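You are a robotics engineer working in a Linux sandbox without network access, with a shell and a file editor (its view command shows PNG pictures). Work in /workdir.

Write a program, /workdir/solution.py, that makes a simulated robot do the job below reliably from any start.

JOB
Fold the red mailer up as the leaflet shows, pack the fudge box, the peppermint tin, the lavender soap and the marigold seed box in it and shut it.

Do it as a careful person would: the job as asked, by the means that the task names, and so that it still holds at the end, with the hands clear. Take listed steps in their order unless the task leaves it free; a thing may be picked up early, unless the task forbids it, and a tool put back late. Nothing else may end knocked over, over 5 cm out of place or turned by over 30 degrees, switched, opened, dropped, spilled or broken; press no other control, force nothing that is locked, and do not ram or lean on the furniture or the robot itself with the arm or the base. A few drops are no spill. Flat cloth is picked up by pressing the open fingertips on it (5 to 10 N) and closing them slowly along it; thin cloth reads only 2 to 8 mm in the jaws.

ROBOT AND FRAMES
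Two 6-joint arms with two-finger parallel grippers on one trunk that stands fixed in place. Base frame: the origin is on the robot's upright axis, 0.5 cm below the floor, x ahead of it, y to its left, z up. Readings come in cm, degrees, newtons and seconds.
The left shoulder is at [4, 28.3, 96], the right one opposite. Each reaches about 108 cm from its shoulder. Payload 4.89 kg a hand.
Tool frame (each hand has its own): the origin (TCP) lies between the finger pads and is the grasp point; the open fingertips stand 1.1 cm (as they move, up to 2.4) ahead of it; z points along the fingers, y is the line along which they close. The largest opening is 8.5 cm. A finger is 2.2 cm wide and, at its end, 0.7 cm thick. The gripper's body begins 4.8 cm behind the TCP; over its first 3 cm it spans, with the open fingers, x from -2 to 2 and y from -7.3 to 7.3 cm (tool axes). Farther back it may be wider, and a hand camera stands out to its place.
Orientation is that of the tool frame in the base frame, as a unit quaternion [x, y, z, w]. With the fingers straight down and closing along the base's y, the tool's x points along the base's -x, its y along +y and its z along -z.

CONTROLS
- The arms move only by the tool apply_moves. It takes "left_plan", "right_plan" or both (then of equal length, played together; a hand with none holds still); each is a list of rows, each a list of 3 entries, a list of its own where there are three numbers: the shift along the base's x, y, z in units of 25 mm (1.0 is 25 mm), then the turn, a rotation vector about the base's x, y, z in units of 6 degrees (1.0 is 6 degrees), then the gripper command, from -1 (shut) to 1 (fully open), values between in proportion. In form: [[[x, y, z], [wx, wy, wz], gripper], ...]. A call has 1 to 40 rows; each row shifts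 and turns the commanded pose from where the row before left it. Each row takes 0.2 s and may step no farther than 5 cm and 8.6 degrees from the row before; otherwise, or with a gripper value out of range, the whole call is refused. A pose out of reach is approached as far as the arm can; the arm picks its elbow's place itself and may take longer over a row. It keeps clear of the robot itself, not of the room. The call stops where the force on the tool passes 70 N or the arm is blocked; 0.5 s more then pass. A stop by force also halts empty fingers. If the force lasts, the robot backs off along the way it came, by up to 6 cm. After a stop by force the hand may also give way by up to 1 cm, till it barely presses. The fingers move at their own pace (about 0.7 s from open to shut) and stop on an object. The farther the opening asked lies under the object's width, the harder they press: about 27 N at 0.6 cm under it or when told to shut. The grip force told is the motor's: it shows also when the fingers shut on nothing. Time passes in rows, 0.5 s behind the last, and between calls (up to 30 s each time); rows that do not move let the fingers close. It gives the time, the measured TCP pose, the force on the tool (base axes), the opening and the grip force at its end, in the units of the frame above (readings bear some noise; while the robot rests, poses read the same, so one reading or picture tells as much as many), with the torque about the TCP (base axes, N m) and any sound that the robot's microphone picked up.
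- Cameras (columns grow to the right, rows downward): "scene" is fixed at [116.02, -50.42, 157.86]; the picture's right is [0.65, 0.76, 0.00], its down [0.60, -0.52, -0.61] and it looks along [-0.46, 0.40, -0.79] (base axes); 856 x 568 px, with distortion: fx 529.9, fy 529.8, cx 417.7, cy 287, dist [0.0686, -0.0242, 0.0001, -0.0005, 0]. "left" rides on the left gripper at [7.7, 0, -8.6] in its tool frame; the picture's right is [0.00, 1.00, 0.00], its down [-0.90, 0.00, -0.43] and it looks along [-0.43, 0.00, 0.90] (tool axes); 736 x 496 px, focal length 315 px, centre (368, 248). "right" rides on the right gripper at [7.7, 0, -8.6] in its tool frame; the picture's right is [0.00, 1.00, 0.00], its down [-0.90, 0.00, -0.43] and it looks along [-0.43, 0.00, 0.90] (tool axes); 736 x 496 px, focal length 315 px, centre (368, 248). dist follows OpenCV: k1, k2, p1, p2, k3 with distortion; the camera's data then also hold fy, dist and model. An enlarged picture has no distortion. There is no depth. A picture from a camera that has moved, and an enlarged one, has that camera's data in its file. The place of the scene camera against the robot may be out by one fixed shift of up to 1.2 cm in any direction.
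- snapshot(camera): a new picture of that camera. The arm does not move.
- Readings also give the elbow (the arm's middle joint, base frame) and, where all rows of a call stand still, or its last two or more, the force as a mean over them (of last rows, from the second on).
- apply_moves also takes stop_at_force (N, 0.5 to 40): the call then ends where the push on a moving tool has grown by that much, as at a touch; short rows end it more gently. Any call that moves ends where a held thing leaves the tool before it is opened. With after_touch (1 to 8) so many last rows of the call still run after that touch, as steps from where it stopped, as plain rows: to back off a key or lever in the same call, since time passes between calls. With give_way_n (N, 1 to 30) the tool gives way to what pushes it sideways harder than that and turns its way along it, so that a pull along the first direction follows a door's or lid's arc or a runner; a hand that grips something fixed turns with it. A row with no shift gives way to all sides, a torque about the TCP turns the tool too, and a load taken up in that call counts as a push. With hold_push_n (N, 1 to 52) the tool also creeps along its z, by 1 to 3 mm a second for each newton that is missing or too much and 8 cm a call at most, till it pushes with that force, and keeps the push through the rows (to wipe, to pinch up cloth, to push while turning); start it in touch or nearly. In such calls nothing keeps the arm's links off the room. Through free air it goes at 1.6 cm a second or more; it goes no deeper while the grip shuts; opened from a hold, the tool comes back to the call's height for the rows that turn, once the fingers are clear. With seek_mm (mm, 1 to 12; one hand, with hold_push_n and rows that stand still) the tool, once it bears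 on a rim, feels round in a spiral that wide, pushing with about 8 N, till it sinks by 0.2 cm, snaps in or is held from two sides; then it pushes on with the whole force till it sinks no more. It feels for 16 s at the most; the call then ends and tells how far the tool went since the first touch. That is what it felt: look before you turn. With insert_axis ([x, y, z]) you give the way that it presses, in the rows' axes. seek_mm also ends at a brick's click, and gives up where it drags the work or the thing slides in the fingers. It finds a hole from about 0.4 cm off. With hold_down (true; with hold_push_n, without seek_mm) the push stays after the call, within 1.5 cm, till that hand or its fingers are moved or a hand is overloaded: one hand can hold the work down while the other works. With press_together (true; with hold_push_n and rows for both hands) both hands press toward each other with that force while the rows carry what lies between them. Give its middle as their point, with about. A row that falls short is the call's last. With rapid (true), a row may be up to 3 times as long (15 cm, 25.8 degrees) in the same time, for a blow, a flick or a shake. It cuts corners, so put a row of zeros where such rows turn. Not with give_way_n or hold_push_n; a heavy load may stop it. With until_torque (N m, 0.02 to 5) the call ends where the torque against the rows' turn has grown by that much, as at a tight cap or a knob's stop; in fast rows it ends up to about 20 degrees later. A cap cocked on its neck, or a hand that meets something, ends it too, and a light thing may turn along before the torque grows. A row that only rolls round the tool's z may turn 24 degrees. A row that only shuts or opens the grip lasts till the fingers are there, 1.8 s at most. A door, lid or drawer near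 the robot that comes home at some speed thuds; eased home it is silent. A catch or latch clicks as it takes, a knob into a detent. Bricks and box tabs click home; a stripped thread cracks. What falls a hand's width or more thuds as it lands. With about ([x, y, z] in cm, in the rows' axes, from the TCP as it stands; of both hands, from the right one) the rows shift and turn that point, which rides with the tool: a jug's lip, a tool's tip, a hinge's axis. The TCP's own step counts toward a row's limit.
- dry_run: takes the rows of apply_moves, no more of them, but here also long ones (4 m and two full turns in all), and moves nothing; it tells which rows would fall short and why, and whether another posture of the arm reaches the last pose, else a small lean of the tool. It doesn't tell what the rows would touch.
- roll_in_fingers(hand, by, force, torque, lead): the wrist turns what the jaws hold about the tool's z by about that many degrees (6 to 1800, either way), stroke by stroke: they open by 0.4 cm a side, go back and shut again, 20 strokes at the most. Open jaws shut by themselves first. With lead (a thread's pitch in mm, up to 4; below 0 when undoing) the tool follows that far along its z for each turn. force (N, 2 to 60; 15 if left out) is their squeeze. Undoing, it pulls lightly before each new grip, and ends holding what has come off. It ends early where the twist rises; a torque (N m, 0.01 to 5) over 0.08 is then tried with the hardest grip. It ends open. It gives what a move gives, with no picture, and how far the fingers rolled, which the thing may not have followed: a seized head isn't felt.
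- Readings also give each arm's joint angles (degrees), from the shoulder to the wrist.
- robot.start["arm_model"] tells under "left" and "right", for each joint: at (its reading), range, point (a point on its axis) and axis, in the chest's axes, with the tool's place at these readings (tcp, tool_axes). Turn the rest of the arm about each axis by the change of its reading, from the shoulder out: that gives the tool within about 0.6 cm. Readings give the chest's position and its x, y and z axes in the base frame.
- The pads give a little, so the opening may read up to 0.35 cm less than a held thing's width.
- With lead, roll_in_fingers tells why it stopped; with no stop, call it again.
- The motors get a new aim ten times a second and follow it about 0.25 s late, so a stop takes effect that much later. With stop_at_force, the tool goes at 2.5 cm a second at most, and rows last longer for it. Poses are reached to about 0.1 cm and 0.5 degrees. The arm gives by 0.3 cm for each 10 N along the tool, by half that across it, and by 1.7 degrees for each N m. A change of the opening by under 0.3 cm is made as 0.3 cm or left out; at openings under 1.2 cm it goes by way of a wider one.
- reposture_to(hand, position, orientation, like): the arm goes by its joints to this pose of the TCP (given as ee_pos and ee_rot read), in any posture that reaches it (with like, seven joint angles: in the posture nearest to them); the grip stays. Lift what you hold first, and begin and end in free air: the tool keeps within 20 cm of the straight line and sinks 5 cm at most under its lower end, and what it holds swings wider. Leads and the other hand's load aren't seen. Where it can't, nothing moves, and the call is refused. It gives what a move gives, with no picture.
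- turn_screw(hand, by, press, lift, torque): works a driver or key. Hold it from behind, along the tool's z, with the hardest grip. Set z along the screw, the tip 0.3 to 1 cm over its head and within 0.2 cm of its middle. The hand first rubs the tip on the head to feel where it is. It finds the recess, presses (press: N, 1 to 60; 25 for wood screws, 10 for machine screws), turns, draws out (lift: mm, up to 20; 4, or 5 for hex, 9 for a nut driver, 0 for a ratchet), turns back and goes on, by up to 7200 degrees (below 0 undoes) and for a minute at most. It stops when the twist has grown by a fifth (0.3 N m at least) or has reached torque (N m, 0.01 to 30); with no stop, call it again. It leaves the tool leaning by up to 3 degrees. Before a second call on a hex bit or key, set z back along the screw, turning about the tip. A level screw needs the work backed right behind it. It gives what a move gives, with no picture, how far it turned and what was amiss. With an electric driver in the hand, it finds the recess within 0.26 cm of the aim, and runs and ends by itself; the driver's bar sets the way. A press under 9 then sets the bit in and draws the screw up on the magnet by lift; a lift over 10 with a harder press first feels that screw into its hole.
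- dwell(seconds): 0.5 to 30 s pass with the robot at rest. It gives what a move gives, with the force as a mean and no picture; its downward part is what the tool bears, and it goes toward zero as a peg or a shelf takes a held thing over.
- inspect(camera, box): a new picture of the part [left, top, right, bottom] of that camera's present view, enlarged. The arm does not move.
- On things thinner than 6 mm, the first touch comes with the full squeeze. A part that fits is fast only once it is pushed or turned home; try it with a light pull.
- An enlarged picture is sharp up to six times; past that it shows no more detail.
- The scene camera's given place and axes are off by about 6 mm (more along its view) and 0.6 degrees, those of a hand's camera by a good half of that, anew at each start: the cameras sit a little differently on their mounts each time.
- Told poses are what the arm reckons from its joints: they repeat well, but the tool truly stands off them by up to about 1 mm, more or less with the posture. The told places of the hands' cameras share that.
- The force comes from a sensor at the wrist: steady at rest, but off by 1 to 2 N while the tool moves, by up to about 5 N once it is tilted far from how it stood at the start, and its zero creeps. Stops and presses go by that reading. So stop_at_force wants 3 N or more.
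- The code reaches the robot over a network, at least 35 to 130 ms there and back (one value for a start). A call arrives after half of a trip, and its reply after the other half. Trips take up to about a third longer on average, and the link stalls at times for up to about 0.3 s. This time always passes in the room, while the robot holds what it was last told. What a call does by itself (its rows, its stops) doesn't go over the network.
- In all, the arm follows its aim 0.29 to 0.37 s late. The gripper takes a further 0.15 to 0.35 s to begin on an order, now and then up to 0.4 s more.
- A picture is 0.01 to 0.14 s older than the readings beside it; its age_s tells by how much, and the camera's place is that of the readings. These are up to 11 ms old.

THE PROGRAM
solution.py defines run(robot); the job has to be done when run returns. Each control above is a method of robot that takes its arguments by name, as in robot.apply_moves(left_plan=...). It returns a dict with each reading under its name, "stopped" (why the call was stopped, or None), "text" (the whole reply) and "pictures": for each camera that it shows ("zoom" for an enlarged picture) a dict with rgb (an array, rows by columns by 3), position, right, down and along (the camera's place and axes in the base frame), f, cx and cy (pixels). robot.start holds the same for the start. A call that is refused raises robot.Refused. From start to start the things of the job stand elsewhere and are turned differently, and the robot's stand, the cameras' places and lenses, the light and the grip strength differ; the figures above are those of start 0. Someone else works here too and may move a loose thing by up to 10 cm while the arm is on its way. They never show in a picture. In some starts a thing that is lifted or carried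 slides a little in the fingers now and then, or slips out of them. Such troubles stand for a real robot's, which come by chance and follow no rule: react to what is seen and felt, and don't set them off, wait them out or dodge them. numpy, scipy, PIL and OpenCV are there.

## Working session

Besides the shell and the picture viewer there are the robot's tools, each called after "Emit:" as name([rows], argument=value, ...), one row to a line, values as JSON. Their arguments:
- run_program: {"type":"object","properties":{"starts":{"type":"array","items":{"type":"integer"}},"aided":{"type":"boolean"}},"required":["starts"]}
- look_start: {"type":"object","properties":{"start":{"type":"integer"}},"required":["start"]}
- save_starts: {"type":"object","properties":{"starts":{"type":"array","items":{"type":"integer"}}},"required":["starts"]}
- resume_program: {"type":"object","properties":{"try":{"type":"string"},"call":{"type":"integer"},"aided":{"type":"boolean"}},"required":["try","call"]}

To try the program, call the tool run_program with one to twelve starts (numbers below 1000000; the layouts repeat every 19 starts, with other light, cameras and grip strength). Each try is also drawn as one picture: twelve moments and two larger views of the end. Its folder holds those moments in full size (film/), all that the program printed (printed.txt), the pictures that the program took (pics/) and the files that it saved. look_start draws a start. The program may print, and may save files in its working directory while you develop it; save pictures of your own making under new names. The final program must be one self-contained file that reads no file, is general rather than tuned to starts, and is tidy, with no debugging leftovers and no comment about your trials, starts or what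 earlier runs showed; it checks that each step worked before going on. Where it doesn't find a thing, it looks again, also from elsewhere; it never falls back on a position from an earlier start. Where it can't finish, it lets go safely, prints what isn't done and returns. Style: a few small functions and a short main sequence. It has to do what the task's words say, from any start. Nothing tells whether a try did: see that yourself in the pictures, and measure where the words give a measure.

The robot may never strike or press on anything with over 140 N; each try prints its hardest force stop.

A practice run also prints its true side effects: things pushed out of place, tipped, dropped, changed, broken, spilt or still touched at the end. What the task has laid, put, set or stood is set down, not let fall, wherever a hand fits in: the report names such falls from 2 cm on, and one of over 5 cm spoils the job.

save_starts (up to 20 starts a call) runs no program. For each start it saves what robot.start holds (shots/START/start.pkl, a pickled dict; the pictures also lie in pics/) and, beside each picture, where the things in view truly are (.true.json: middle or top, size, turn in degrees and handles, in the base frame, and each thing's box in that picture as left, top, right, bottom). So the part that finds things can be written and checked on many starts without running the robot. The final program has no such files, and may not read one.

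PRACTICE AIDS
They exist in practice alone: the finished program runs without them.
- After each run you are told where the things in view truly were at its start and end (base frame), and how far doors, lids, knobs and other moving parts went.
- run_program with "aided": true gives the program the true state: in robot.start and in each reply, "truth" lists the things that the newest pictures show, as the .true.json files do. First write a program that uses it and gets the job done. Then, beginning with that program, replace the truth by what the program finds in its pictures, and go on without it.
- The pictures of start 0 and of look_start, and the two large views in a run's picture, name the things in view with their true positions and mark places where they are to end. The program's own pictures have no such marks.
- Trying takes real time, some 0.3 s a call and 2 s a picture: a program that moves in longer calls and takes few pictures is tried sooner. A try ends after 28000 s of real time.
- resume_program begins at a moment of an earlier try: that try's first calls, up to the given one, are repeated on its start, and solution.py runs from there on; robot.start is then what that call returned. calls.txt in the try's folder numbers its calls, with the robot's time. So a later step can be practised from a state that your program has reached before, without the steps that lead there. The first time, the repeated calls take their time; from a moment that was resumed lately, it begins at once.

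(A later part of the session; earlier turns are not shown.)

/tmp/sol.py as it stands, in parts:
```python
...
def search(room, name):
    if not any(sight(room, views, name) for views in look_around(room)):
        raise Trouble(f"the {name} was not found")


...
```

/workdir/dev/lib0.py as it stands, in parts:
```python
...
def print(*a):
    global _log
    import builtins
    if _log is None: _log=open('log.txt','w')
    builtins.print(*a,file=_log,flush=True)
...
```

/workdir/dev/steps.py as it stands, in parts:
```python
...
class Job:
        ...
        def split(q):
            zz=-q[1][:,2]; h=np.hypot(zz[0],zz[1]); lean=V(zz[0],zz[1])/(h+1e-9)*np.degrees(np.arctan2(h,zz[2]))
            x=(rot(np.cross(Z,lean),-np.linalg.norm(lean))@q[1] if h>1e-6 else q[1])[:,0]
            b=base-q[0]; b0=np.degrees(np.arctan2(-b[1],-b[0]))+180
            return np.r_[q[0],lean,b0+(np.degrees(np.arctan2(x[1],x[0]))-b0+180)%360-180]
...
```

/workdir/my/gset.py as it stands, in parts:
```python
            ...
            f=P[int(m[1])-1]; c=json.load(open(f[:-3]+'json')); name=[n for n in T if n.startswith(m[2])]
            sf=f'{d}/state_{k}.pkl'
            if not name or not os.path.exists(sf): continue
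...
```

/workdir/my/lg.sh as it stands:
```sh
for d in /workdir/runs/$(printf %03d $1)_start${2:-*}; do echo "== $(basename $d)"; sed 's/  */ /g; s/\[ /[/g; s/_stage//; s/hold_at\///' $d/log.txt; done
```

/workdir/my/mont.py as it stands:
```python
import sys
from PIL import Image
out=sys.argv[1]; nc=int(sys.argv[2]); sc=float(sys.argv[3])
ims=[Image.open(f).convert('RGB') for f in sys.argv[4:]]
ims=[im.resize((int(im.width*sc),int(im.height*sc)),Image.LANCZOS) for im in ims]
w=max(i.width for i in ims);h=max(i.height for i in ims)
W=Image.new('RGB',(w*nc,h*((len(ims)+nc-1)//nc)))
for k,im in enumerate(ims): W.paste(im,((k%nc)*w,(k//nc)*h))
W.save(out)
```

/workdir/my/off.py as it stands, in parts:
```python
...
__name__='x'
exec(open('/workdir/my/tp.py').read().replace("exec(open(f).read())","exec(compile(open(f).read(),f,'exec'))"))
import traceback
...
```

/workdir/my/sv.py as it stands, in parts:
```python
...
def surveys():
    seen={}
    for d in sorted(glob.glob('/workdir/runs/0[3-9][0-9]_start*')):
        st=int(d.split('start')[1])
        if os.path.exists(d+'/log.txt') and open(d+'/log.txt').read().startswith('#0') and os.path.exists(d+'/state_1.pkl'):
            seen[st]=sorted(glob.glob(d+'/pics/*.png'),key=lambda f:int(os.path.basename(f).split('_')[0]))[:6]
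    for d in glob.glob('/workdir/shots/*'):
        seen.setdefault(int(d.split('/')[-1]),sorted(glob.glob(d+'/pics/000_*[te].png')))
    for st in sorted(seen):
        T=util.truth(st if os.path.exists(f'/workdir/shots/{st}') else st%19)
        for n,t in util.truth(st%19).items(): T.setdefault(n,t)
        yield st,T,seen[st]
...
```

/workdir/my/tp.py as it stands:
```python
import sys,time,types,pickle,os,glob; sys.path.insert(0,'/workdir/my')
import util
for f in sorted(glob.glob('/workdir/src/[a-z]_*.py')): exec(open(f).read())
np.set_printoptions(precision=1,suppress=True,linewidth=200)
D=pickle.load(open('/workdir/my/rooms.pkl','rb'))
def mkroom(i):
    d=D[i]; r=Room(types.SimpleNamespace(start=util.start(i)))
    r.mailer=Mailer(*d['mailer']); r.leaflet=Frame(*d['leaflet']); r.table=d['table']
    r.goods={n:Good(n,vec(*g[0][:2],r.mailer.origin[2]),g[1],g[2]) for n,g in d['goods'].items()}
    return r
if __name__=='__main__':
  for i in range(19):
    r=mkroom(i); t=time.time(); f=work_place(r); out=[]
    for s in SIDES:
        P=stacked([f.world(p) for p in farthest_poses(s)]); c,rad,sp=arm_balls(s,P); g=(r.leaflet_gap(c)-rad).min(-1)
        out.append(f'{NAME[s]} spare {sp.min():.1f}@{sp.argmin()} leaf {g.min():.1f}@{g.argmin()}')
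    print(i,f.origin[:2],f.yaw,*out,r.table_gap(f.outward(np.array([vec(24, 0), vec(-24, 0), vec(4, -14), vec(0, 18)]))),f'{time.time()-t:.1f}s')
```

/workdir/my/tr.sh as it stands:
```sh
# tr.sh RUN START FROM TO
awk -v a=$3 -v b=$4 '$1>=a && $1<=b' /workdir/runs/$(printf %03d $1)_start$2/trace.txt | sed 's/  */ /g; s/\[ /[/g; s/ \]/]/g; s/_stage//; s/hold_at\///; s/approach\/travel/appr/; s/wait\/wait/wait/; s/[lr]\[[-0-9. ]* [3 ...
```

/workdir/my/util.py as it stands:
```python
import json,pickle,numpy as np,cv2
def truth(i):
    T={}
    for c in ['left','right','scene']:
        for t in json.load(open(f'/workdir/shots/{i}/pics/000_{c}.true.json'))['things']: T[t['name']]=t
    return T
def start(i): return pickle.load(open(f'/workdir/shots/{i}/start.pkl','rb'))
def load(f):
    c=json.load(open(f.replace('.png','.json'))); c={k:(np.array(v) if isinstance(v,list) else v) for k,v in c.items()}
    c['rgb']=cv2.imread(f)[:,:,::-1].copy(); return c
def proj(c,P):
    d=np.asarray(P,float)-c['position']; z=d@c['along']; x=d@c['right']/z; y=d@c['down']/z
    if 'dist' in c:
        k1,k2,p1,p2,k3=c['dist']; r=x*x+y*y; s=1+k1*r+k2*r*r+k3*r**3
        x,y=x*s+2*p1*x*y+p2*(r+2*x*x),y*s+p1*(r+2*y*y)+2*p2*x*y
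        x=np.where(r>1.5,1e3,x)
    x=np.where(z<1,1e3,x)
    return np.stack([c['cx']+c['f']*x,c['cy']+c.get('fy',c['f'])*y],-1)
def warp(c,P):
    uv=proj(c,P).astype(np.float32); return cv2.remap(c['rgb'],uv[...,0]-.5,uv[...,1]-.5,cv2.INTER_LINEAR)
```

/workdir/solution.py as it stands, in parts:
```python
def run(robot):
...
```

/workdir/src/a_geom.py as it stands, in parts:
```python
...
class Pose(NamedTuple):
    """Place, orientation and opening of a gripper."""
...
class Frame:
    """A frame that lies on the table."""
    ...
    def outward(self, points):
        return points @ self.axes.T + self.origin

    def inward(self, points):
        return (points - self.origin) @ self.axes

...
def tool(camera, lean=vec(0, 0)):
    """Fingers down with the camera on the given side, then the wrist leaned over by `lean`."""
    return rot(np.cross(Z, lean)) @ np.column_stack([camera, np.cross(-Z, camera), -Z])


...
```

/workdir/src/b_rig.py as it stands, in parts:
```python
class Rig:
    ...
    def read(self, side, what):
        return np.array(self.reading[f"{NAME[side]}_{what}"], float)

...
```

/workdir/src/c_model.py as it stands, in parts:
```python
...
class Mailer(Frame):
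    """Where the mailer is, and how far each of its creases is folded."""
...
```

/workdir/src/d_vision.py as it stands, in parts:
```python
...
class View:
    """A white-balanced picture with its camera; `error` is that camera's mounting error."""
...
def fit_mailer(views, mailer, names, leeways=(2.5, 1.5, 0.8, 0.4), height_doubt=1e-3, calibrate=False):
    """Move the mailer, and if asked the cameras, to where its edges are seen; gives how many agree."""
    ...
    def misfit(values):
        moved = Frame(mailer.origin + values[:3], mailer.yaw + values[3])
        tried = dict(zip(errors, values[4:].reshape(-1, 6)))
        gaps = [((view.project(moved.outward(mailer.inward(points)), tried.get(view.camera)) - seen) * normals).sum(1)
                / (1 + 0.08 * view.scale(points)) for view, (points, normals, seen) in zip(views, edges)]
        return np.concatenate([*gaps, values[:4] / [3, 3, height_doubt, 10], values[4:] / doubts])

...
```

```bash
cd /workdir && sh my/tr.sh 56 28 731 756 | cut -c1-200; sh my/tr.sh 56 28 782 800 | cut -c1-200; echo; for s in 5 7 12 14 19 20 22 30 34; do echo -n "$s: "; grep 'close_lid ' runs/056_start$s/trace.txt | sed 's/  */ /g; s/\[ /[/g' | sed -E 's/.* l\[[^]]*\] (F\[[^]]*\]).* r\[[^]]*\] (F\[[^]]*\]).* e(\[[^]]*\]) (\S+).*/\1\2\4/' | head -4 | tr '\n' ' '; echo; done
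```

```text
731 lid/pinch l[-9. -3.6 5.9] F[1 -1 0] w3.53 e[2 -2 1] 1 
732 lid/pinch l[-9. -3.6 5.8] F[0 -1 0] w0.96 g49 e[1 -4 1] 0 
733 lid/hold_at l[-5.1 -2. 5.8] F[0 -1 0] w0.96 g48 e[39 13 1] 0 
734 lid/hold_at l[-9. -3.6 5.8] F[0 -1 0] w0.96 g49 e[0 -4 1] -0 
735 lid/unpinch l[-9. -3.6 5.8] F[0 -1 0] w3.53 e[0 -4 1] -0 
736 lid/unpinch l[-9. -5. 10.7] F[1 -1 0] w3.53 e[0 -4 1] -0 
737 press/appr l[-11.3 -0.1 11.6] F[-3 -3 0] w1.43 e[-2 0 1] -2 llw=79 l=-1
738 appr/wait l[-11.3 -0.1 11.6] F[-3 -2 0] w1.43 e[-2 0 1] -2 
742 lid/press l[-11.2 0. 8.8] F[-2 -2 1] w1.43 e[0 -1 1] 0 
743 lid/press l[-11.2 0. 7.3] F[-2 -7 18] w1.55 g8 e[0 -1 1] 0 
744 close_lid/appr l[-11.2 0. 7.3] F[-2 -7 19] w1.61 g7 r[0. 9.1 25.9] F[1 1 -1] w5.74 e[0 -1 1] 0 lwt=94
745 appr/wait l[-11.2 0. 7.3] F[-2 -7 19] w1.61 g8 r[0. 9.1 25.9] F[1 1 -1] w5.74 e[0 -1 1] 0 
749 lid/close_lid l[-11.1 0.1 7.2] F[-2 -6 18] w1.61 g8 r[-0. 6.7 20.3] F[1 2 0] w5.74 e[1 -1 1] -0 l=3
750 lid/close_lid l[-11.2 -0.1 7.3] F[-2 -11 18] w1.64 g12 r[0.1 -2.2 14.9] F[4 14 14] w5.39 g10 e[-5 -37 1] -23 bw=91 liw=85 llw=76 l=17 tf=128
751 lid/close_lid l[-11.4 0. 7.3] F[-5 -11 19] w1.49 g7 r[0.1 -2.6 13.5] F[4 10 10] w3.25 g6 e[-10 -46 1] -29 llw=73 tf=165
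752 lid/close_lid l[-11.1 -0.2 7.2] F[-2 -14 20] w1.55 g10 r[0.1 -3.5 12.9] F[3 32 50] w4.0 g25 e[-11 -57 1] -35 l=20 tf=168
753 lid/close_lid l[-11.1 -0.2 7.3] F[-2 -15 18] w1.49 g8 r[-0.1 -5. 12.] F[0 10 38] w7.28 g47 e[-11 -57 1] -35 tf=120
754 lid/close_lid l[-11.1 -0.1 7.4] F[-3 -4 5] w1.33 g2 r[-0.1 -4.9 12.] F[0 7 4] w7.16 g44 e[-11 -57 1] -35 
755 let_go l[-11.3 -0.2 7.2] F[-7 -5 -4] w3.29 r[-0. -4.8 12.2] F[4 6 8] w7.07 g40 e[-13 -61 1] -35 l=16 tf=125
756 let_go l[-15.9 0. 10.7] F[-2 -2 0] w3.29 r[-0.2 -5. 12.2] F[0 1 10] w6.76 g11 e[-16 -64 1] -29 llw=68
782 lid/press l[-11.2 0. 8.8] F[-2 -2 1] w1.43 e[0 -1 1] 0 
783 lid/press l[-11.2 -0. 7.3] F[-3 -8 20] w1.61 g8 e[0 -1 1] 0 llw=84
784 close_lid/appr l[-11.2 0. 7.3] F[-2 -7 20] w1.61 g8 r[-0. 6.9 25.6] F[1 1 0] w5.74 e[0 -1 1] 0 
785 appr/wait l[-11.2 0. 7.3] F[-2 -7 19] w1.61 g8 r[0. 6.9 25.7] F[1 0 0] w5.74 e[0 -1 1] 0 
789 lid/close_lid l[-11.1 0.1 7.3] F[-2 -7 19] w1.61 g8 r[-0. 4.7 19.8] F[1 1 0] w5.74 e[1 -1 1] -0 
790 lid/close_lid l[-11.1 0.1 7.3] F[-2 -7 20] w1.61 g8 r[-0. -2.6 14.2] F[0 5 2] w5.24 g1 e[1 -1 1] -0 llw=89 l=46
791 lid/close_lid l[-11.1 0.1 7.3] F[-2 -6 19] w1.61 g7 r[0. -2.8 13.2] F[-2 2 3] w3.19 g2 e[1 -1 1] -0 tf=122
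792 lid/close_lid l[-11.1 0.1 7.3] F[-2 -6 19] w1.61 g8 r[0. -4.5 10.5] F[-2 3 4] w3.63 g1 e[1 -1 1] -0 l=65 tf=113
793 lid/close_lid l[-11.1 0.1 7.3] F[-2 -6 19] w1.61 g8 r[-0. -5.5 10.] F[-1 4 2] w6.57 g2 e[1 -1 1] -0 l=67 tf=105
794 lid/close_lid l[-11.1 0.1 7.3] F[-2 -6 19] w1.61 g8 r[-0. -6. 7.7] F[-1 3 4] w6.51 g2 e[1 -1 1] -0 l=84 tf=97
795 lid/close_lid l[-11.1 0.1 7.3] F[-2 -6 19] w1.61 g8 r[-0. -6. 6.7] F[-1 3 5] w6.57 g2 e[1 -1 1] -0 l=91 rlw=89
796 close_lid/wait l[-11.1 0.1 7.3] F[-2 -5 19] w1.61 g8 r[-0. -6. 6.7] F[-1 3 5] w6.57 g2 e[1 -1 1] -0 
797 lid/close_lid l[-11.1 0.1 7.3] F[-2 -5 19] w1.61 g8 r[-0. -5.9 8.1] F[-1 2 1] w6.51 e[1 -1 1] -0 
798 lid/close_lid l[-11.1 0.1 7.3] F[-2 -5 19] w1.61 g7 r[-0. -6. 17.1] F[-1 2 0] w6.51 e[1 -1 1] -0 
799 lid/release l[-11.1 0.1 10.3] F[-3 -2 0] w1.95 r[-0. -5.9 17.1] F[-1 2 0] w6.51 e[1 0 1] -0 l=68 tf=104
800 rest/travel l[-11.1 0.1 10.3] F[-2 -2 0] w1.95 e[1 0 1] -0 

5: F[-1 1 29]F[-1 0 0]-1 F[-1 1 30]F[0 1 2]-1 F[-1 1 29]F[0 -4 5]-1 F[-1 1 30]F[1 -2 3]-1 
7: F[1 -1 25]F[-1 1 1]-0 F[1 -1 25]F[0 1 3]-0 F[1 0 25]F[1 -5 5]-0 F[1 -1 25]F[1 -4 3]-0 
12: F[0 1 23]F[-1 0 0]0 F[0 1 23]F[-1 0 1]0 F[0 2 23]F[-1 -5 3]0 F[0 1 23]F[-1 -2 1]0 
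14: F[-3 -1 20]F[0 0 1]-0 F[-3 0 20]F[-1 1 2]-0 F[-2 0 19]F[2 -5 3]-0 F[-2 -1 19]F[1 -4 0]-0 
19: F[-1 0 26]F[0 0 -1]0 F[-2 1 26]F[0 -1 1]0 F[-1 1 26]F[1 -6 4]0 F[-2 1 26]F[0 -4 2]0 
20: F[-1 -1 23]F[1 3 1]-0 F[-1 -1 23]F[-1 2 2]-0 F[-1 0 23]F[-1 -5 5]-0 F[0 0 23]F[-2 -5 3]-0 
22: F[-1 -4 24]F[-1 0 0]-1 F[-1 -3 24]F[-2 0 2]-1 F[-1 -3 24]F[-1 -3 5]-1 F[-1 -4 24]F[1 -2 4]-1 
30: F[0 0 20]F[0 0 0]-0 F[0 0 20]F[1 0 1]-0 F[1 0 19]F[1 -5 4]-0 F[1 0 19]F[0 -3 4]-0 
34: F[-2 -1 24]F[1 1 0]0 F[-2 0 24]F[1 0 2]0 F[-1 1 24]F[0 -5 4]0 F[-2 1 24]F[2 -5 3]0 
```

```bash
cd /workdir && for d in runs/056_start* runs/054_start1[356]; do echo -n "${d:5}: "; for w in llw rlw; do awk -v w=$w '{for(i=1;i<=NF;i++) if (index($i,w"=")==1) {n=split($2,a,"/"); printf "%s:%s:%s\n",$1,substr(a[2],1,5),substr($i,5)}}' $d/trace.txt | awk -F: '$3>120{s=""} {s=s" "$0} END{printf "%s |", s}'; done; echo; done | sed 's/:fold_//g' | cut -c1-250
```

```text
056_start12:  462:152 464:87 | 437:151 439:87 693:lid_s:89 |
056_start14:  476:152 478:87 667:lid_s:89 | 451:151 453:86 669:lid_s:88 |
056_start19:  424:152 426:87 | 399:152 401:87 669:lid_s:89 |
056_start20:  431:151 433:86 675:lid_s:89 | 406:152 408:87 679:lid_s:89 |
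056_start22:  371:154 373:88 | 346:153 348:88 |
056_start28:  450:152 452:84 737:lid_s:79 750:lid_s:76 751:lid_s:73 756::68 777:lid_s:87 783:lid_s:84 790:lid_s:89 | 425:152 427:87 795:lid_s:89 |
056_start30:  459:150 461:86 655:lid_s:88 660:lid_s:86 668:lid_s:89 | 434:149 436:86 668:lid_s:88 |
056_start34:  415:151 417:86 633:lid_s:89 | 390:151 392:86 635:lid_s:89 |
056_start5:  430:151 432:87 662:lid_s:89 | 405:151 407:86 664:lid_s:89 |
056_start7:  359:149 361:85 685:lid_s:89 | 334:152 336:86 687:lid_s:89 |
054_start13:  467:151 469:86 655:lid_s:89 | 442:154 444:88 |
054_start15:  516:152 518:85 732:lid_s:87 737:lid_s:85 745:lid_s:89 | 491:152 493:88 |
054_start16:  428:147 431:85 600:lid_s:89 | 402:151 405:88 |
```

```bash
cd /workdir && sh my/lg.sh 56 12 | sed -n '/#2/,/#3/p' | cut -c1-170 | head -20; sh my/tr.sh 56 12 145 149 | cut -c1-170; echo; sh my/tr.sh 56 14 354 369 | cut -c1-210; echo; sh my/tr.sh 56 20 570 581 | cut -c1-150; sh my/lg.sh 56 20 | sed -n '/#15/,/#16/p' | cut -c1-170; echo; sh my/tr.sh 56 5 330 340 | cut -c1-210; grep -h END runs/056*/log.txt | grep -oE ' (l|tf)=[0-9]+' | tr -d '\n'
```

```text
#2 the back wall call 98 t=177
 place 97 [36.2 -14.3] -63
 place 153 [46.2 -20.3] -69
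 place 97 [36.2 -14.3] -63
 sight p25 peppe True [32. -23.] 156 e[-0. 0.] 0 ds[-0.6 -0.2 0.1] tilt0
 sight p26 fudge True [34.2 7.3] 240 e[1. -1.] -0 ds[-0.5 -0.2 -0. ] tilt0
 loc 145 p29 pinch 0.1 n373 e[0 -1 0] 0 
 TROUBLE 148 an arm was held up: out of reach ['back', 'hold_at', 'move']
 loc 155 p32 measure 9.4 n573 e[0 -2 0] 1 
 meas 155 p32 back:0 front:90 | 
#2 the back wall call 155 t=292
 place 85 [53.1 -24.4] -39
 place 22 [47.1 -20.4] -69
 place 22 [47.1 -20.4] -69
 loc 160 p35 pinch 0.0 n454 e[0 -2 0] 0 
 loc 178 p38 crease_back/measure 0.8 n110 e[7 0 1] 0 bw=30
 meas 178 p38 back:30 | 
 loc 189 p41 fold_back/get_under 0.9 n156 e[-1 -1 0] 1 
 loc 239 p44 measure 0.1 n183 e[-1 -1 0] 0 bw=93 fw=79 lbe=-52 rbe=-28
 meas 239 p44 back:93 | 
146 back/pinch r[4.5 -5.9 5.8] F[0 0 0] w5.96 e[0 -1 0] 0 
147 back/pinch r[4.5 -5.9 5.8] F[0 0 0] w0.28 g76 e[0 -1 0] 0 
148 back/hold_at r[-4.4 -5.3 5.8] F[0 1 0] w0.28 g77 e[-70 17 0] -17 
149 let_go r[-4.4 -5.3 5.8] F[0 0 0] w2.28 e[-69 16 0] -17 

354 roll/pinch l[-4.7 -5.7 6.] F[0 0 1] w0.29 g23 e[8 0 1] 0 
355 roll/hold_at l[-3.8 -5.7 6.] F[-1 0 0] w0.29 g23 e[17 0 1] 0 
356 roll/hold_at l[-4.7 -5.6 6.] F[-1 0 5] w0.29 g23 e[7 1 1] 1 
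357 right_back/appr l[-4.7 -5.6 6.] F[1 0 5] w0.29 g23 r[18.9 -0. 16.5] F[3 0 0] w0.0 g23 e[7 2 1] 1 
358 appr/wait l[-4.7 -5.6 6.] F[0 0 6] w0.29 g23 r[18.9 -0. 16.5] F[3 0 0] w0.0 g22 e[7 2 1] 1 
359 roll/right_back l[-4.6 -5.6 6.] F[0 1 6] w0.29 g23 r[9.1 15.5 15.6] F[4 0 0] w0.0 g23 e[8 1 1] 1 
360 roll/right_back l[-4.6 -5.6 6.] F[-2 0 6] w0.32 g24 r[9.2 5.8 13.3] F[2 2 1] w0.0 g22 e[9 0 2] -0 tilt1 lbe=88 l=4 rbe=88 rlw=2
361 right_back/wait l[-4.6 -5.6 6.] F[-2 -1 8] w0.32 g23 r[9.2 5.8 13.3] F[3 1 0] w0.0 g23 e[9 0 1] -0 tilt1 
362 roll/right_back l[-4.6 -5.6 6.] F[1 0 6] w0.29 g23 r[9.2 1.5 13.3] F[3 0 0] w0.0 g22 e[9 0 1] 1 l=1
363 roll/right_back l[-4.6 -5.6 6.] F[1 0 6] w0.29 g23 r[9.1 4.9 13.2] F[3 0 0] w0.0 g22 e[8 1 1] 1 lbe=84 rbe=83
364 roll/right_back l[-4.6 -5.6 6.] F[-2 1 7] w0.29 g24 r[18.9 -0. 19.6] F[3 0 0] w0.0 g22 e[8 1 1] 1 bw=85
365 roll_side/appr l[-4.6 -5.6 6.] F[-1 0 7] w0.29 g23 r[27.5 -0.4 6.4] F[2 0 0] w4.28 e[9 0 1] 1 
366 appr/wait l[-4.6 -5.6 6.] F[-1 0 8] w0.29 g23 r[27.5 -0.4 6.4] F[2 0 0] w4.28 e[9 0 1] 1 
367 roll/roll_side l[-4.6 -5.6 6.] F[0 0 6] w0.29 g23 r[13.2 -0.3 12.7] F[2 1 0] w4.28 e[9 0 1] 1 riw=4 row=90 rwt=4
368 roll/roll_side l[-4.9 -5.6 5.9] F[-3 1 1] w0.32 g23 r[9. -0.2 8.5] F[1 -1 7] w3.31 g3 e[5 2 1] 1 rbe=91 riw=10 rwt=88
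369 let_go l[-4.8 -5.6 5.9] F[-1 0 1] w0.32 g23 r[9.2 -0.2 8.6] F[1 0 1] w5.33 e[6 1 1] 1 rwt=80

570 lies_inside/travel r[0. -1.2 14.1] F[0 -1 0] w8.52 e[0 -2 0] 0 
571 travel/wait r[0.1 -1.2 14.1] F[0 -1 0] w8.52 e[0 -2 0] 0 
573 rest/travel e[0 -2 0] 0 
574 travel/wait e[0 -2 0] 0 
575 pick_up/travel l[20.9 34.6 11.2] F[-1 1 0] w8.48 e[0 -2 0] 0 
576 travel/wait l[20.9 34.6 11.2] F[-1 1 0] w8.48 e[0 -2 0] 0 
578 pick_up/travel l[24.1 37.8 6.7] F[-1 0 0] w8.48 e[0 -2 0] 0 
579 travel/wait l[24. 37.8 6.7] F[-1 1 0] w8.48 e[0 -2 0] 0 
580 move_aside/pick_up l[24. 37.8 6.7] F[-1 1 0] w8.48 e[0 -2 0] 0 
581 let_go l[24. 37.8 6.7] F[-1 1 0] w8.48 e[0 -2 0] 0 
#15 packing the marigold seed box call 574 t=1058
 sight p121 marig True [103.9 -3.7] 257 e[0. -4.] -1 ds[0.1 0. -0.1] tilt0
 TROUBLE 580 an arm was held up: out of reach ['pack', 'move_aside', 'pick_up', 'go', 'move']
#15 packing the marigold seed box call 584 t=1081
 sight p122 marig True [103.8 -3.5] 256 e[1. -2.] 0 ds[0. -0.1 0. ] tilt0
 sight p123 marig True [90. -10.6] 201 e[2. 0.] -0 ds[-0.2 0.1 -0. ] tilt0
 loc 649 p126 pack 0.2 n208 e[0 -1 0] 1 
 inside True [3.2 0.2 3.5] 0
#16 shutting the lid call 661 t=1203

330 roll/pinch r[9. -3.6 5.8] F[-1 0 0] w0.97 g79 e[0 -1 1] -0 
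331 roll/hold_at r[11.8 -3.1 5.8] F[0 0 1] w0.97 g78 e[28 3 1] -0 
332 roll/hold_at r[9. -3.6 5.8] F[0 0 0] w0.97 g79 e[1 -3 1] 0 
333 roll_side/appr l[-27.5 -0.3 6.4] F[0 1 2] w4.28 r[9. -3.6 5.8] F[0 0 0] w0.97 g78 e[1 -3 1] 0 
334 appr/wait l[-27.5 -0.3 6.4] F[0 1 2] w4.28 r[9. -3.6 5.8] F[0 0 1] w0.97 g78 e[1 -3 1] 0 
335 roll/roll_side l[-13.2 -0.3 12.7] F[-1 1 1] w4.28 r[9. -3.6 5.8] F[0 0 0] w0.97 g78 e[0 -1 1] 0 lbe=89 liw=3 low=83 lwt=10
336 roll/roll_side l[-7.8 -0.3 4.9] F[4 0 26] w3.73 g18 r[9.1 -3.6 5.8] F[3 0 0] w0.97 g79 e[2 -2 1] 0 lfe=90 liw=63 low=89 lwt=98
337 roll/roll_side l[-8. -0.3 4.8] F[21 -3 37] w3.75 g57 r[9. -3.6 5.9] F[-2 2 1] w0.97 g79 e[0 -2 1] 0 
338 expect/wait l[-8.1 -0.3 4.9] F[18 3 28] w3.63 g62 r[9. -3.6 5.8] F[-4 7 0] w0.97 g79 e[-1 -1 1] 0 liw=65
339 expect/wait l[-8.2 -0.3 5.] F[14 -7 35] w3.47 g66 r[9. -3.6 5.8] F[-3 0 -1] w0.97 g79 e[-1 -1 1] 0 lwt=95
340 expect/wait l[-8.2 -0.3 5.1] F[15 -5 35] w3.24 g65 r[9. -3.7 5.8] F[-3 1 0] w0.97 g80 e[0 -2 1] 0 liw=68
 l=91 tf=88 l=91 tf=88 l=92 tf=88 l=92 tf=88 l=91 tf=88 l=70 tf=103 l=91 tf=88 l=92 tf=88 l=92 tf=88 l=92 tf=88
```

```bash
cd /workdir && sh my/lg.sh 56 14 | sed -n '/#5/,/#8/p' | cut -c1-150 | head -30; sh my/tr.sh 56 14 348 354 | cut -c1-150; sh my/tr.sh 56 5 341 400 | grep -E '=' | sed -E 's/r\[[^]]*\] F\[[^]]*\] w[0-9.]+ g[0-9]+//' | cut -c1-140
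```

```text
#5 raising the right side call 287 t=508
 place 1 [54.4 -10.6] -64
 loc 292 p67 pinch 0.1 n354 e[-2 0 1] -1 
 loc 316 p70 measure 0.2 n298 e[1 -1 1] -0 rbe=89 row=45
 meas 316 p70 outer:48 | 
#6 raising the left side call 316 t=562
 place 1 [54.4 -10.4] -64
 loc 321 p73 pinch 0.2 n230 e[2 -2 1] -1 rbe=83
 loc 347 p76 measure 0.5 n120 e[-2 0 1] -0 lbe=89 low=87
 meas 347 p76 outer:45 | 
#7 locking the right side call 347 t=616
 place 2 [54.8 -10.6] -64
 loc 352 p79 pinch 1.1 n88 e[8 -1 1] -1 lbe=84 low=44
 TROUBLE 368 the side's inner half caught on something ['roll', 'roll_side']
#7 locking the right side call 376 t=679
 place 2 [54.8 -10.6] -64
 loc 381 p82 pinch 0.2 n121 e[6 1 1] -0 bw=85 riw=5 row=51 rwt=46
 403 roll/seat_tabs heard: click, click
 STOP 404 roll/seat_tabs stopped in row 5 (right hand): the held thing left the tool;
#8 locking the left side call 411 t=752
348 pinch/appr l[-6. -5.7 11.8] F[0 0 0] w5.99 e[-2 0 1] -0 lbe=84 low=44
349 appr/wait l[-6. -5.7 11.8] F[0 0 0] w5.99 e[-2 0 1] -0 
353 roll/pinch l[-4.7 -5.7 6.] F[0 0 1] w5.99 e[8 -1 1] -1 
354 roll/pinch l[-4.7 -5.7 6.] F[0 0 1] w0.29 g23 e[8 0 1] 0 
341 expect/wait l[-8.5 -0.2 5.4] F[2 -5 49] w2.0 g67  e[1 -2 1] 0 lwt=93
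342 expect/wait l[-8.5 -0.2 5.4] F[3 -6 46] w1.96 g70  e[1 -2 1] 0 liw=72
343 expect/wait l[-8.5 -0.2 5.4] F[3 -4 47] w1.96 g68  e[1 -2 1] 0 liw=74 lwt=90
344 expect/wait l[-8.5 -0.2 5.4] F[4 -5 46] w1.91 g65  e[1 -2 1] 0 liw=76
345 expect/wait l[-8.5 -0.2 5.4] F[4 -4 47] w1.89 g62  e[1 -2 1] 0 liw=78 lwt=88
346 expect/wait l[-8.5 -0.2 5.4] F[4 -5 48] w1.84 g60  e[2 -2 1] 0 liw=80
347 expect/wait l[-8.5 -0.2 5.4] F[6 -4 46] w1.79 g58  e[2 -2 1] 0 liw=82 lwt=85
348 expect/wait l[-8.5 -0.2 5.4] F[6 -3 46] w1.79 g56  e[2 -2 1] 0 liw=84
349 expect/wait l[-8.5 -0.2 5.4] F[6 -2 46] w1.77 g52  e[2 -2 1] 0 lwt=82
350 expect/wait l[-8.5 -0.2 5.4] F[6 -4 46] w1.73 g50  e[3 -1 1] 0 liw=87
351 expect/wait l[-8.5 -0.2 5.4] F[6 -2 46] w1.68 g48  e[3 -1 1] -1 lwt=80
352 expect/wait l[-8.5 -0.2 5.4] F[6 -4 47] w1.63 g79  e[3 -1 1] 0 liw=90
353 expect/wait l[-8.5 -0.2 5.4] F[5 -4 47] w1.61 g79  e[4 -2 1] -1 liw=93 lwt=77
354 expect/wait l[-8.5 -0.2 5.4] F[4 -2 47] w1.52 g79  e[4 -2 1] -1 liw=95
355 expect/wait l[-8.5 -0.2 5.4] F[4 -2 47] w1.47 g79  e[4 -2 1] -1 liw=98 lwt=74
356 expect/wait l[-8.5 -0.2 5.4] F[3 -3 47] w1.4 g79  e[4 -2 1] -1 liw=100
357 expect/wait l[-8.6 -0.2 5.4] F[-4 -3 52] w1.2 g77  e[4 -2 1] -1 liw=107 lwt=69
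360 let_go l[-8.8 -0.3 11.4] F[0 1 0] w3.2 r[9. -3.6 5.8] F[1 1 0] w2.99 e[0 -1 1] 0 rwt=93
372 roll/pinch  e[0 -2 1] 1 riw=88
379 roll/roll_side l[-9. -0.3 3.2] F[1 1 1] w0.92 g78  e[0 -1 2] 0 tilt1 liw=110
380 roll/roll_side l[-9. -0.4 3.7] F[0 1 0] w2.97  e[0 -1 1] 0 liw=107 lwt=72
382 seat_tabs/appr l[-11.3 -0. 10.] F[0 1 2] w1.36  e[0 -1 1] 0 liw=105 lwt=74
384 roll/seat_tabs l[-11.2 -0. 7.4] F[1 -1 30] w1.52 g11  e[2 -1 1] 0 liw=86 lwt=95
```

```bash
cd /workdir && python3 - <<'E'
import glob,re,numpy as np,collections
R=collections.defaultdict(list)
for d in sorted(glob.glob('runs/05[46]_start*')+glob.glob('runs/043_start*')+glob.glob('runs/039_start*')):
    tr={int(l.split()[0]):re.search(r'e\[([^]]*)\]',l) for l in open(d+'/trace.txt')}
    for l in open(d+'/log.txt'):
        if l[0]=='#': k=int(l[1:].split()[0])
        m=re.match(r'\s+loc (\d+) p(\d+) (\S+) ([\d.]+) n(\d+) e\[([^]]*)\] (\S+)',l)
        if m and k>1:
            e=np.array(m[6].split(),float); c=int(m[1]); b=tr[max(t for t in tr if t<c)]
            R[k,m[3].split('/')[-1]].append((*abs(e[:2]),abs(float(m[7])),int(m[5])))
            if abs(e[:2]).max()>=5: print(d[5:],k,m[1],'p'+m[2],m[3],m[4],'n',m[5],e,m[7],'before',b[1])
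for k,r in sorted(R.items()):
    if 5<=k[0]<=8: r=np.array(r); print(k,len(r),r.mean(0).round(1),r.max(0),r[:,3].min())
E
cd runs/056_start14/pics; python3 - <<'E'
import glob,os,subprocess
P=[f for f in sorted(glob.glob('*.png'),key=lambda f:int(f.split('_')[0])) if not f.startswith('000')]
subprocess.run(['python3','/workdir/my/mont.py','/tmp/m.png','3','0.75',*P[76:79]])
E
```

```text
039_start2 2 136 p45 crease_back/measure 0.8 n 66 [-1. -5.  2.] -1 before 0 0 1
039_start2 3 196 p66 fold_ear 13.3 n 25 [-60. -45.  -1.] -30 before  2  2 -1
039_start2 3 201 p69 fold_ear 14.8 n 19 [ 66. -17.  -1.] -7 before -60 -45  -1
039_start2 3 206 p72 fold_ear 14.8 n 21 [-60. -55.  -1.] -27 before  66 -17   0
039_start2 6 368 p118 measure 0.5 n 107 [ 7.  1. -1.] 1 before  3  3 -1
039_start2 7 382 p124 right_back 3.3 n 27 [-27. -10.  -1.] 2 before  1  1 -1
039_start2 7 387 p127 right_back 4.2 n 25 [ 8. -4. -1.] -2 before -27 -10  -1
039_start2 7 392 p130 right_back 4.2 n 17 [-29.  -9.  -1.] 1 before  8 -4 -1
039_start2 7 419 p139 right_back 3.4 n 19 [-27.  -2.   0.] -2 before  3  1 -1
039_start2 7 424 p142 right_back 1.5 n 20 [-37.  -8.  -1.] -0 before -27  -2  -1
039_start2 7 446 p148 hold_at/pinch 2.5 n 80 [-8.  1. -1.] 1 before -30  -8  -1
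039_start2 7 451 p151 hold_at/pinch 2.6 n 33 [16. -4. -1.] -0 before -8  1 -1
039_start2 7 474 p160 right_back 6.1 n 17 [60. -4. -1.] -1 before  0  0 -1
039_start2 7 479 p163 right_back 6.8 n 24 [-8. -7. -1.] -1 before 60 -4 -1
039_start4 7 338 p106 right_back 0.5 n 107 [-6. -2.  0.] -0 before -2  1  0
039_start6 8 435 p130 roll_side 1.5 n 54 [-2. -6.  0.] -5 before -1  0  0
039_start6 8 440 p133 roll_side 1.3 n 36 [-1. -9.  0.] -10 before -2 -6  0
039_start9 7 338 p106 right_back 0.9 n 129 [ 8. -1.  1.] -0 before 0 1 1
043_start0 7 383 p82 hold_at/pinch 1.7 n 211 [-19.  -2.   1.] 0 before -3  0  1
043_start0 7 388 p85 hold_at/pinch 0.1 n 192 [-19.  -1.   1.] 1 before -19  -2   1
043_start0 7 418 p88 hold_at/pinch 0.2 n 196 [-21.  -1.   1.] 0 before -18   0   1
043_start0 7 450 p91 hold_at/pinch 0.5 n 209 [-24.  -1.   1.] 0 before -19   1   1
043_start2 6 318 p75 measure 0.4 n 113 [ 5.  1. -1.] 1 before  3  2 -1
043_start7 6 265 p67 measure 0.4 n 195 [ 5. -1.  0.] 0 before 4 0 0
043_start8 2 106 p30 crease_back/measure 0.4 n 146 [5. 1. 0.] 0 before 1 1 0
043_start9 7 402 p83 hold_at/pinch 1.2 n 188 [-13.   0.   1.] 0 before -1  2  1
043_start9 7 434 p86 hold_at/pinch 0.6 n 151 [-18.   1.   1.] -0 before -13   0   1
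043_start9 7 466 p89 hold_at/pinch 0.2 n 153 [-16.   2.   1.] -0 before -18   1   1
054_start5 7 421 p77 hold_at/pinch 0.9 n 140 [ 6. -2.  1.] 0 before -2  0  1
054_start7 6 257 p63 measure 0.5 n 192 [ 6. -1.  0.] 0 before 3 1 0
054_start7 7 291 p69 hold_at/pinch 0.7 n 153 [-9. -1.  0.] 0 before -3  0  0
056_start12 2 178 p38 crease_back/measure 0.8 n 110 [7. 0. 1.] 0 before 0 0 1
056_start14 7 352 p79 hold_at/pinch 1.1 n 88 [ 8. -1.  1.] -1 before -2  0  1
056_start14 7 381 p82 hold_at/pinch 0.2 n 121 [6. 1. 1.] -0 before 6 1 1
056_start19 7 330 p67 hold_at/pinch 0.8 n 161 [-5. -2.  1.] -0 before 2 0 1
056_start20 6 332 p75 measure 0.4 n 184 [ 6. -1.  0.] -0 before 2 0 0
056_start7 6 257 p63 measure 0.3 n 194 [ 5. -1.  0.] 0 before 4 0 0
(5, 'measure') 35 [1.200e+00 9.000e-01 1.000e-01 3.502e+02] [  3.   2.   1. 490.] 267.0
(5, 'pinch') 35 [1.300e+00 5.000e-01 2.000e-01 3.789e+02] [  3.   2.   1. 418.] 292.0
(5, 'pry') 7 [  1.6   0.3   0.4 184.3] [  2.   1.   1. 224.] 141.0
(6, 'measure') 32 [  2.2   0.9   0.2 185.1] [  7.   2.   1. 212.] 107.0
(6, 'pinch') 32 [  1.4   1.2   0.3 284.2] [  3.   3.   1. 321.] 225.0
(6, 'pry') 7 [  2.1   1.3   0.3 135.6] [  3.   2.   1. 151.] 118.0
(7, 'pinch') 61 [  4.2   1.4   0.2 149.3] [ 24.   4.   1. 211.] 33.0
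(7, 'right_back') 17 [13.4  3.2  0.9 79.8] [ 60.  10.   2. 138.] 17.0
(7, 'roll_side') 10 [ 2.5  1.2  0.7 90.4] [  4.   2.   1. 110.] 69.0
(7, 'seat_tabs') 5 [  1.6   1.8   0.6 137.6] [  3.   3.   1. 184.] 104.0
(8, 'pinch') 28 [  0.7   1.1   0.3 220.4] [  2.   2.   1. 261.] 167.0
(8, 'roll_side') 7 [ 0.6  3.3  2.1 92.1] [  2.   9.  10. 142.] 36.0
(8, 'seat_tabs') 5 [  1.2   1.6   0.6 160.4] [  2.   4.   2. 206.] 115.0
```

View /tmp/m.png

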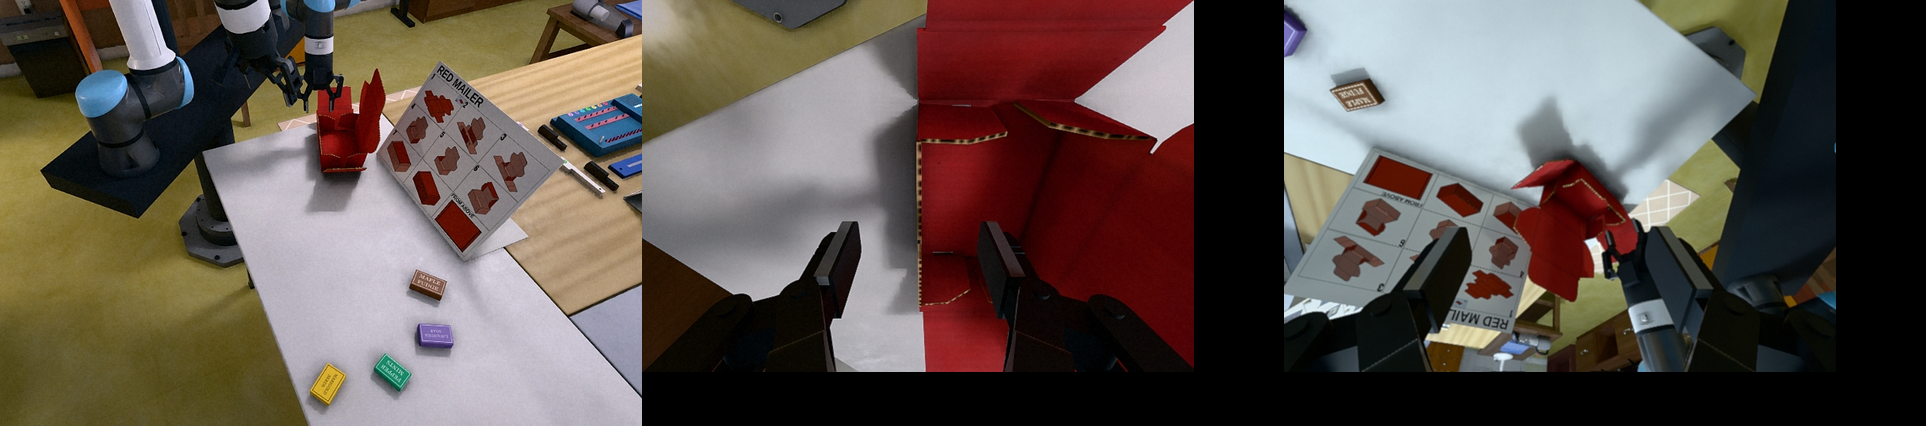

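```bash
cd /workdir && cat > /tmp/l1.py <<'E'
__name__='x'
import re
src=open('/workdir/my/tp.py').read(); exec(src)
code=open('/workdir/src/d_vision.py').read().replace('values[:4] / [3, 3, height_doubt, 10]','values[:4] / [PR, PR, height_doubt, 10]'); exec(code)
R={}
for d in sorted(glob.glob('runs/05[46]_start*')):
    P=[f for f in sorted(glob.glob(d+'/pics/*.png'),key=lambda f:int(os.path.basename(f).split('_')[0])) if '/000' not in f]
    tr={int(l.split()[0]):re.search(r'e\[([^]]*)\]',l) for l in open(d+'/trace.txt')}
    for k in (7,9):
        m=re.search(rf'#{k} .*\n(?:  (?:place|sight).*\n)*\s+loc (\d+) p(\d+)',open(d+'/log.txt').read())
        if not m: continue
        s=pickle.load(open(f'{d}/state_{k}.pkl','rb')); M=s['mailer']; e=np.array(tr[max(t for t in tr if t<int(m[1]))][1].split(),float)/10*[1,1,0]
        true=Frame(Frame(M['origin'],M['yaw']).outward(e),M['yaw'])
        V=[View(c,util.load(f),s['errors'][c],{1:Pose(vec(0,-80,150),tool(X),8)}) for f in P[int(m[2])-3:int(m[2])] for c in [f.split('_')[-1][:-4]]]
        A=M['angles']
        for mode in range(3):
            st=[n for n in PANELS if n in ('floor','front') or n[0] in ('outer','top','inner') and (A.get(('outer',n[1]),0) in (0,90) or mode==2 or mode==1 and n[0]=='outer')]
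            if k==9 and mode: continue
            for PR in (3,.1,.05):
                for dx in (0,.5,-.5):
                    ml=Mailer(true.outward(dx*X),M['yaw'],A); fit_mailer(V,ml,st,(.8,.4)); R.setdefault((k,mode,PR),{}).setdefault(dx,[]).append(10*true.inward(ml.origin)[0])
for k,r in R.items(): print(k,*[f'{dx}: mean {np.mean(v):.1f} rms {np.sqrt(np.mean(np.square(v))):.1f} max {np.abs(v).max():.1f} |' for dx,v in r.items()])
E
time python3 /tmp/l1.py
```

```text
(7, 0, 3) 0: mean 0.6 rms 3.0 max 8.9 | 0.5: mean 1.2 rms 2.4 max 4.7 | -0.5: mean 0.5 rms 3.5 max 11.8 |
(7, 0, 0.1) 0: mean 0.6 rms 0.9 max 1.6 | 0.5: mean 3.7 rms 3.8 max 5.0 | -0.5: mean -3.2 rms 3.4 max 5.3 |
(7, 0, 0.05) 0: mean 0.2 rms 0.3 max 0.7 | 0.5: mean 4.6 rms 4.6 max 5.0 | -0.5: mean -4.5 rms 4.5 max 5.1 |
(7, 1, 3) 0: mean 0.2 rms 1.3 max 2.8 | 0.5: mean 0.3 rms 1.3 max 2.6 | -0.5: mean 0.0 rms 1.3 max 2.9 |
(7, 1, 0.1) 0: mean 0.2 rms 0.9 max 1.9 | 0.5: mean 1.3 rms 1.5 max 2.8 | -0.5: mean -0.9 rms 1.5 max 3.5 |
(7, 1, 0.05) 0: mean 0.1 rms 0.5 max 1.1 | 0.5: mean 3.2 rms 3.2 max 4.1 | -0.5: mean -2.9 rms 3.0 max 4.6 |
(7, 2, 3) 0: mean 2.1 rms 2.8 max 4.8 | 0.5: mean 2.2 rms 2.9 max 4.9 | -0.5: mean 2.1 rms 2.7 max 4.5 |
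(7, 2, 0.1) 0: mean 1.8 rms 2.4 max 4.0 | 0.5: mean 2.5 rms 3.0 max 4.9 | -0.5: mean 1.2 rms 1.9 max 3.1 |
(7, 2, 0.05) 0: mean 1.1 rms 1.5 max 2.4 | 0.5: mean 3.3 rms 3.5 max 5.0 | -0.5: mean -1.2 rms 1.5 max 3.3 |
(9, 0, 3) 0: mean -1.0 rms 1.3 max 2.3 | 0.5: mean -1.0 rms 1.3 max 2.2 | -0.5: mean -1.0 rms 1.3 max 2.2 |
(9, 0, 0.1) 0: mean -1.0 rms 1.3 max 2.2 | 0.5: mean -1.0 rms 1.3 max 2.2 | -0.5: mean -1.0 rms 1.3 max 2.3 |
(9, 0, 0.05) 0: mean -1.0 rms 1.2 max 2.2 | 0.5: mean -0.6 rms 1.0 max 2.0 | -0.5: mean -1.2 rms 1.4 max 2.3 |
real	1m1.653s
user	1m1.543s
sys	0m0.186s
```

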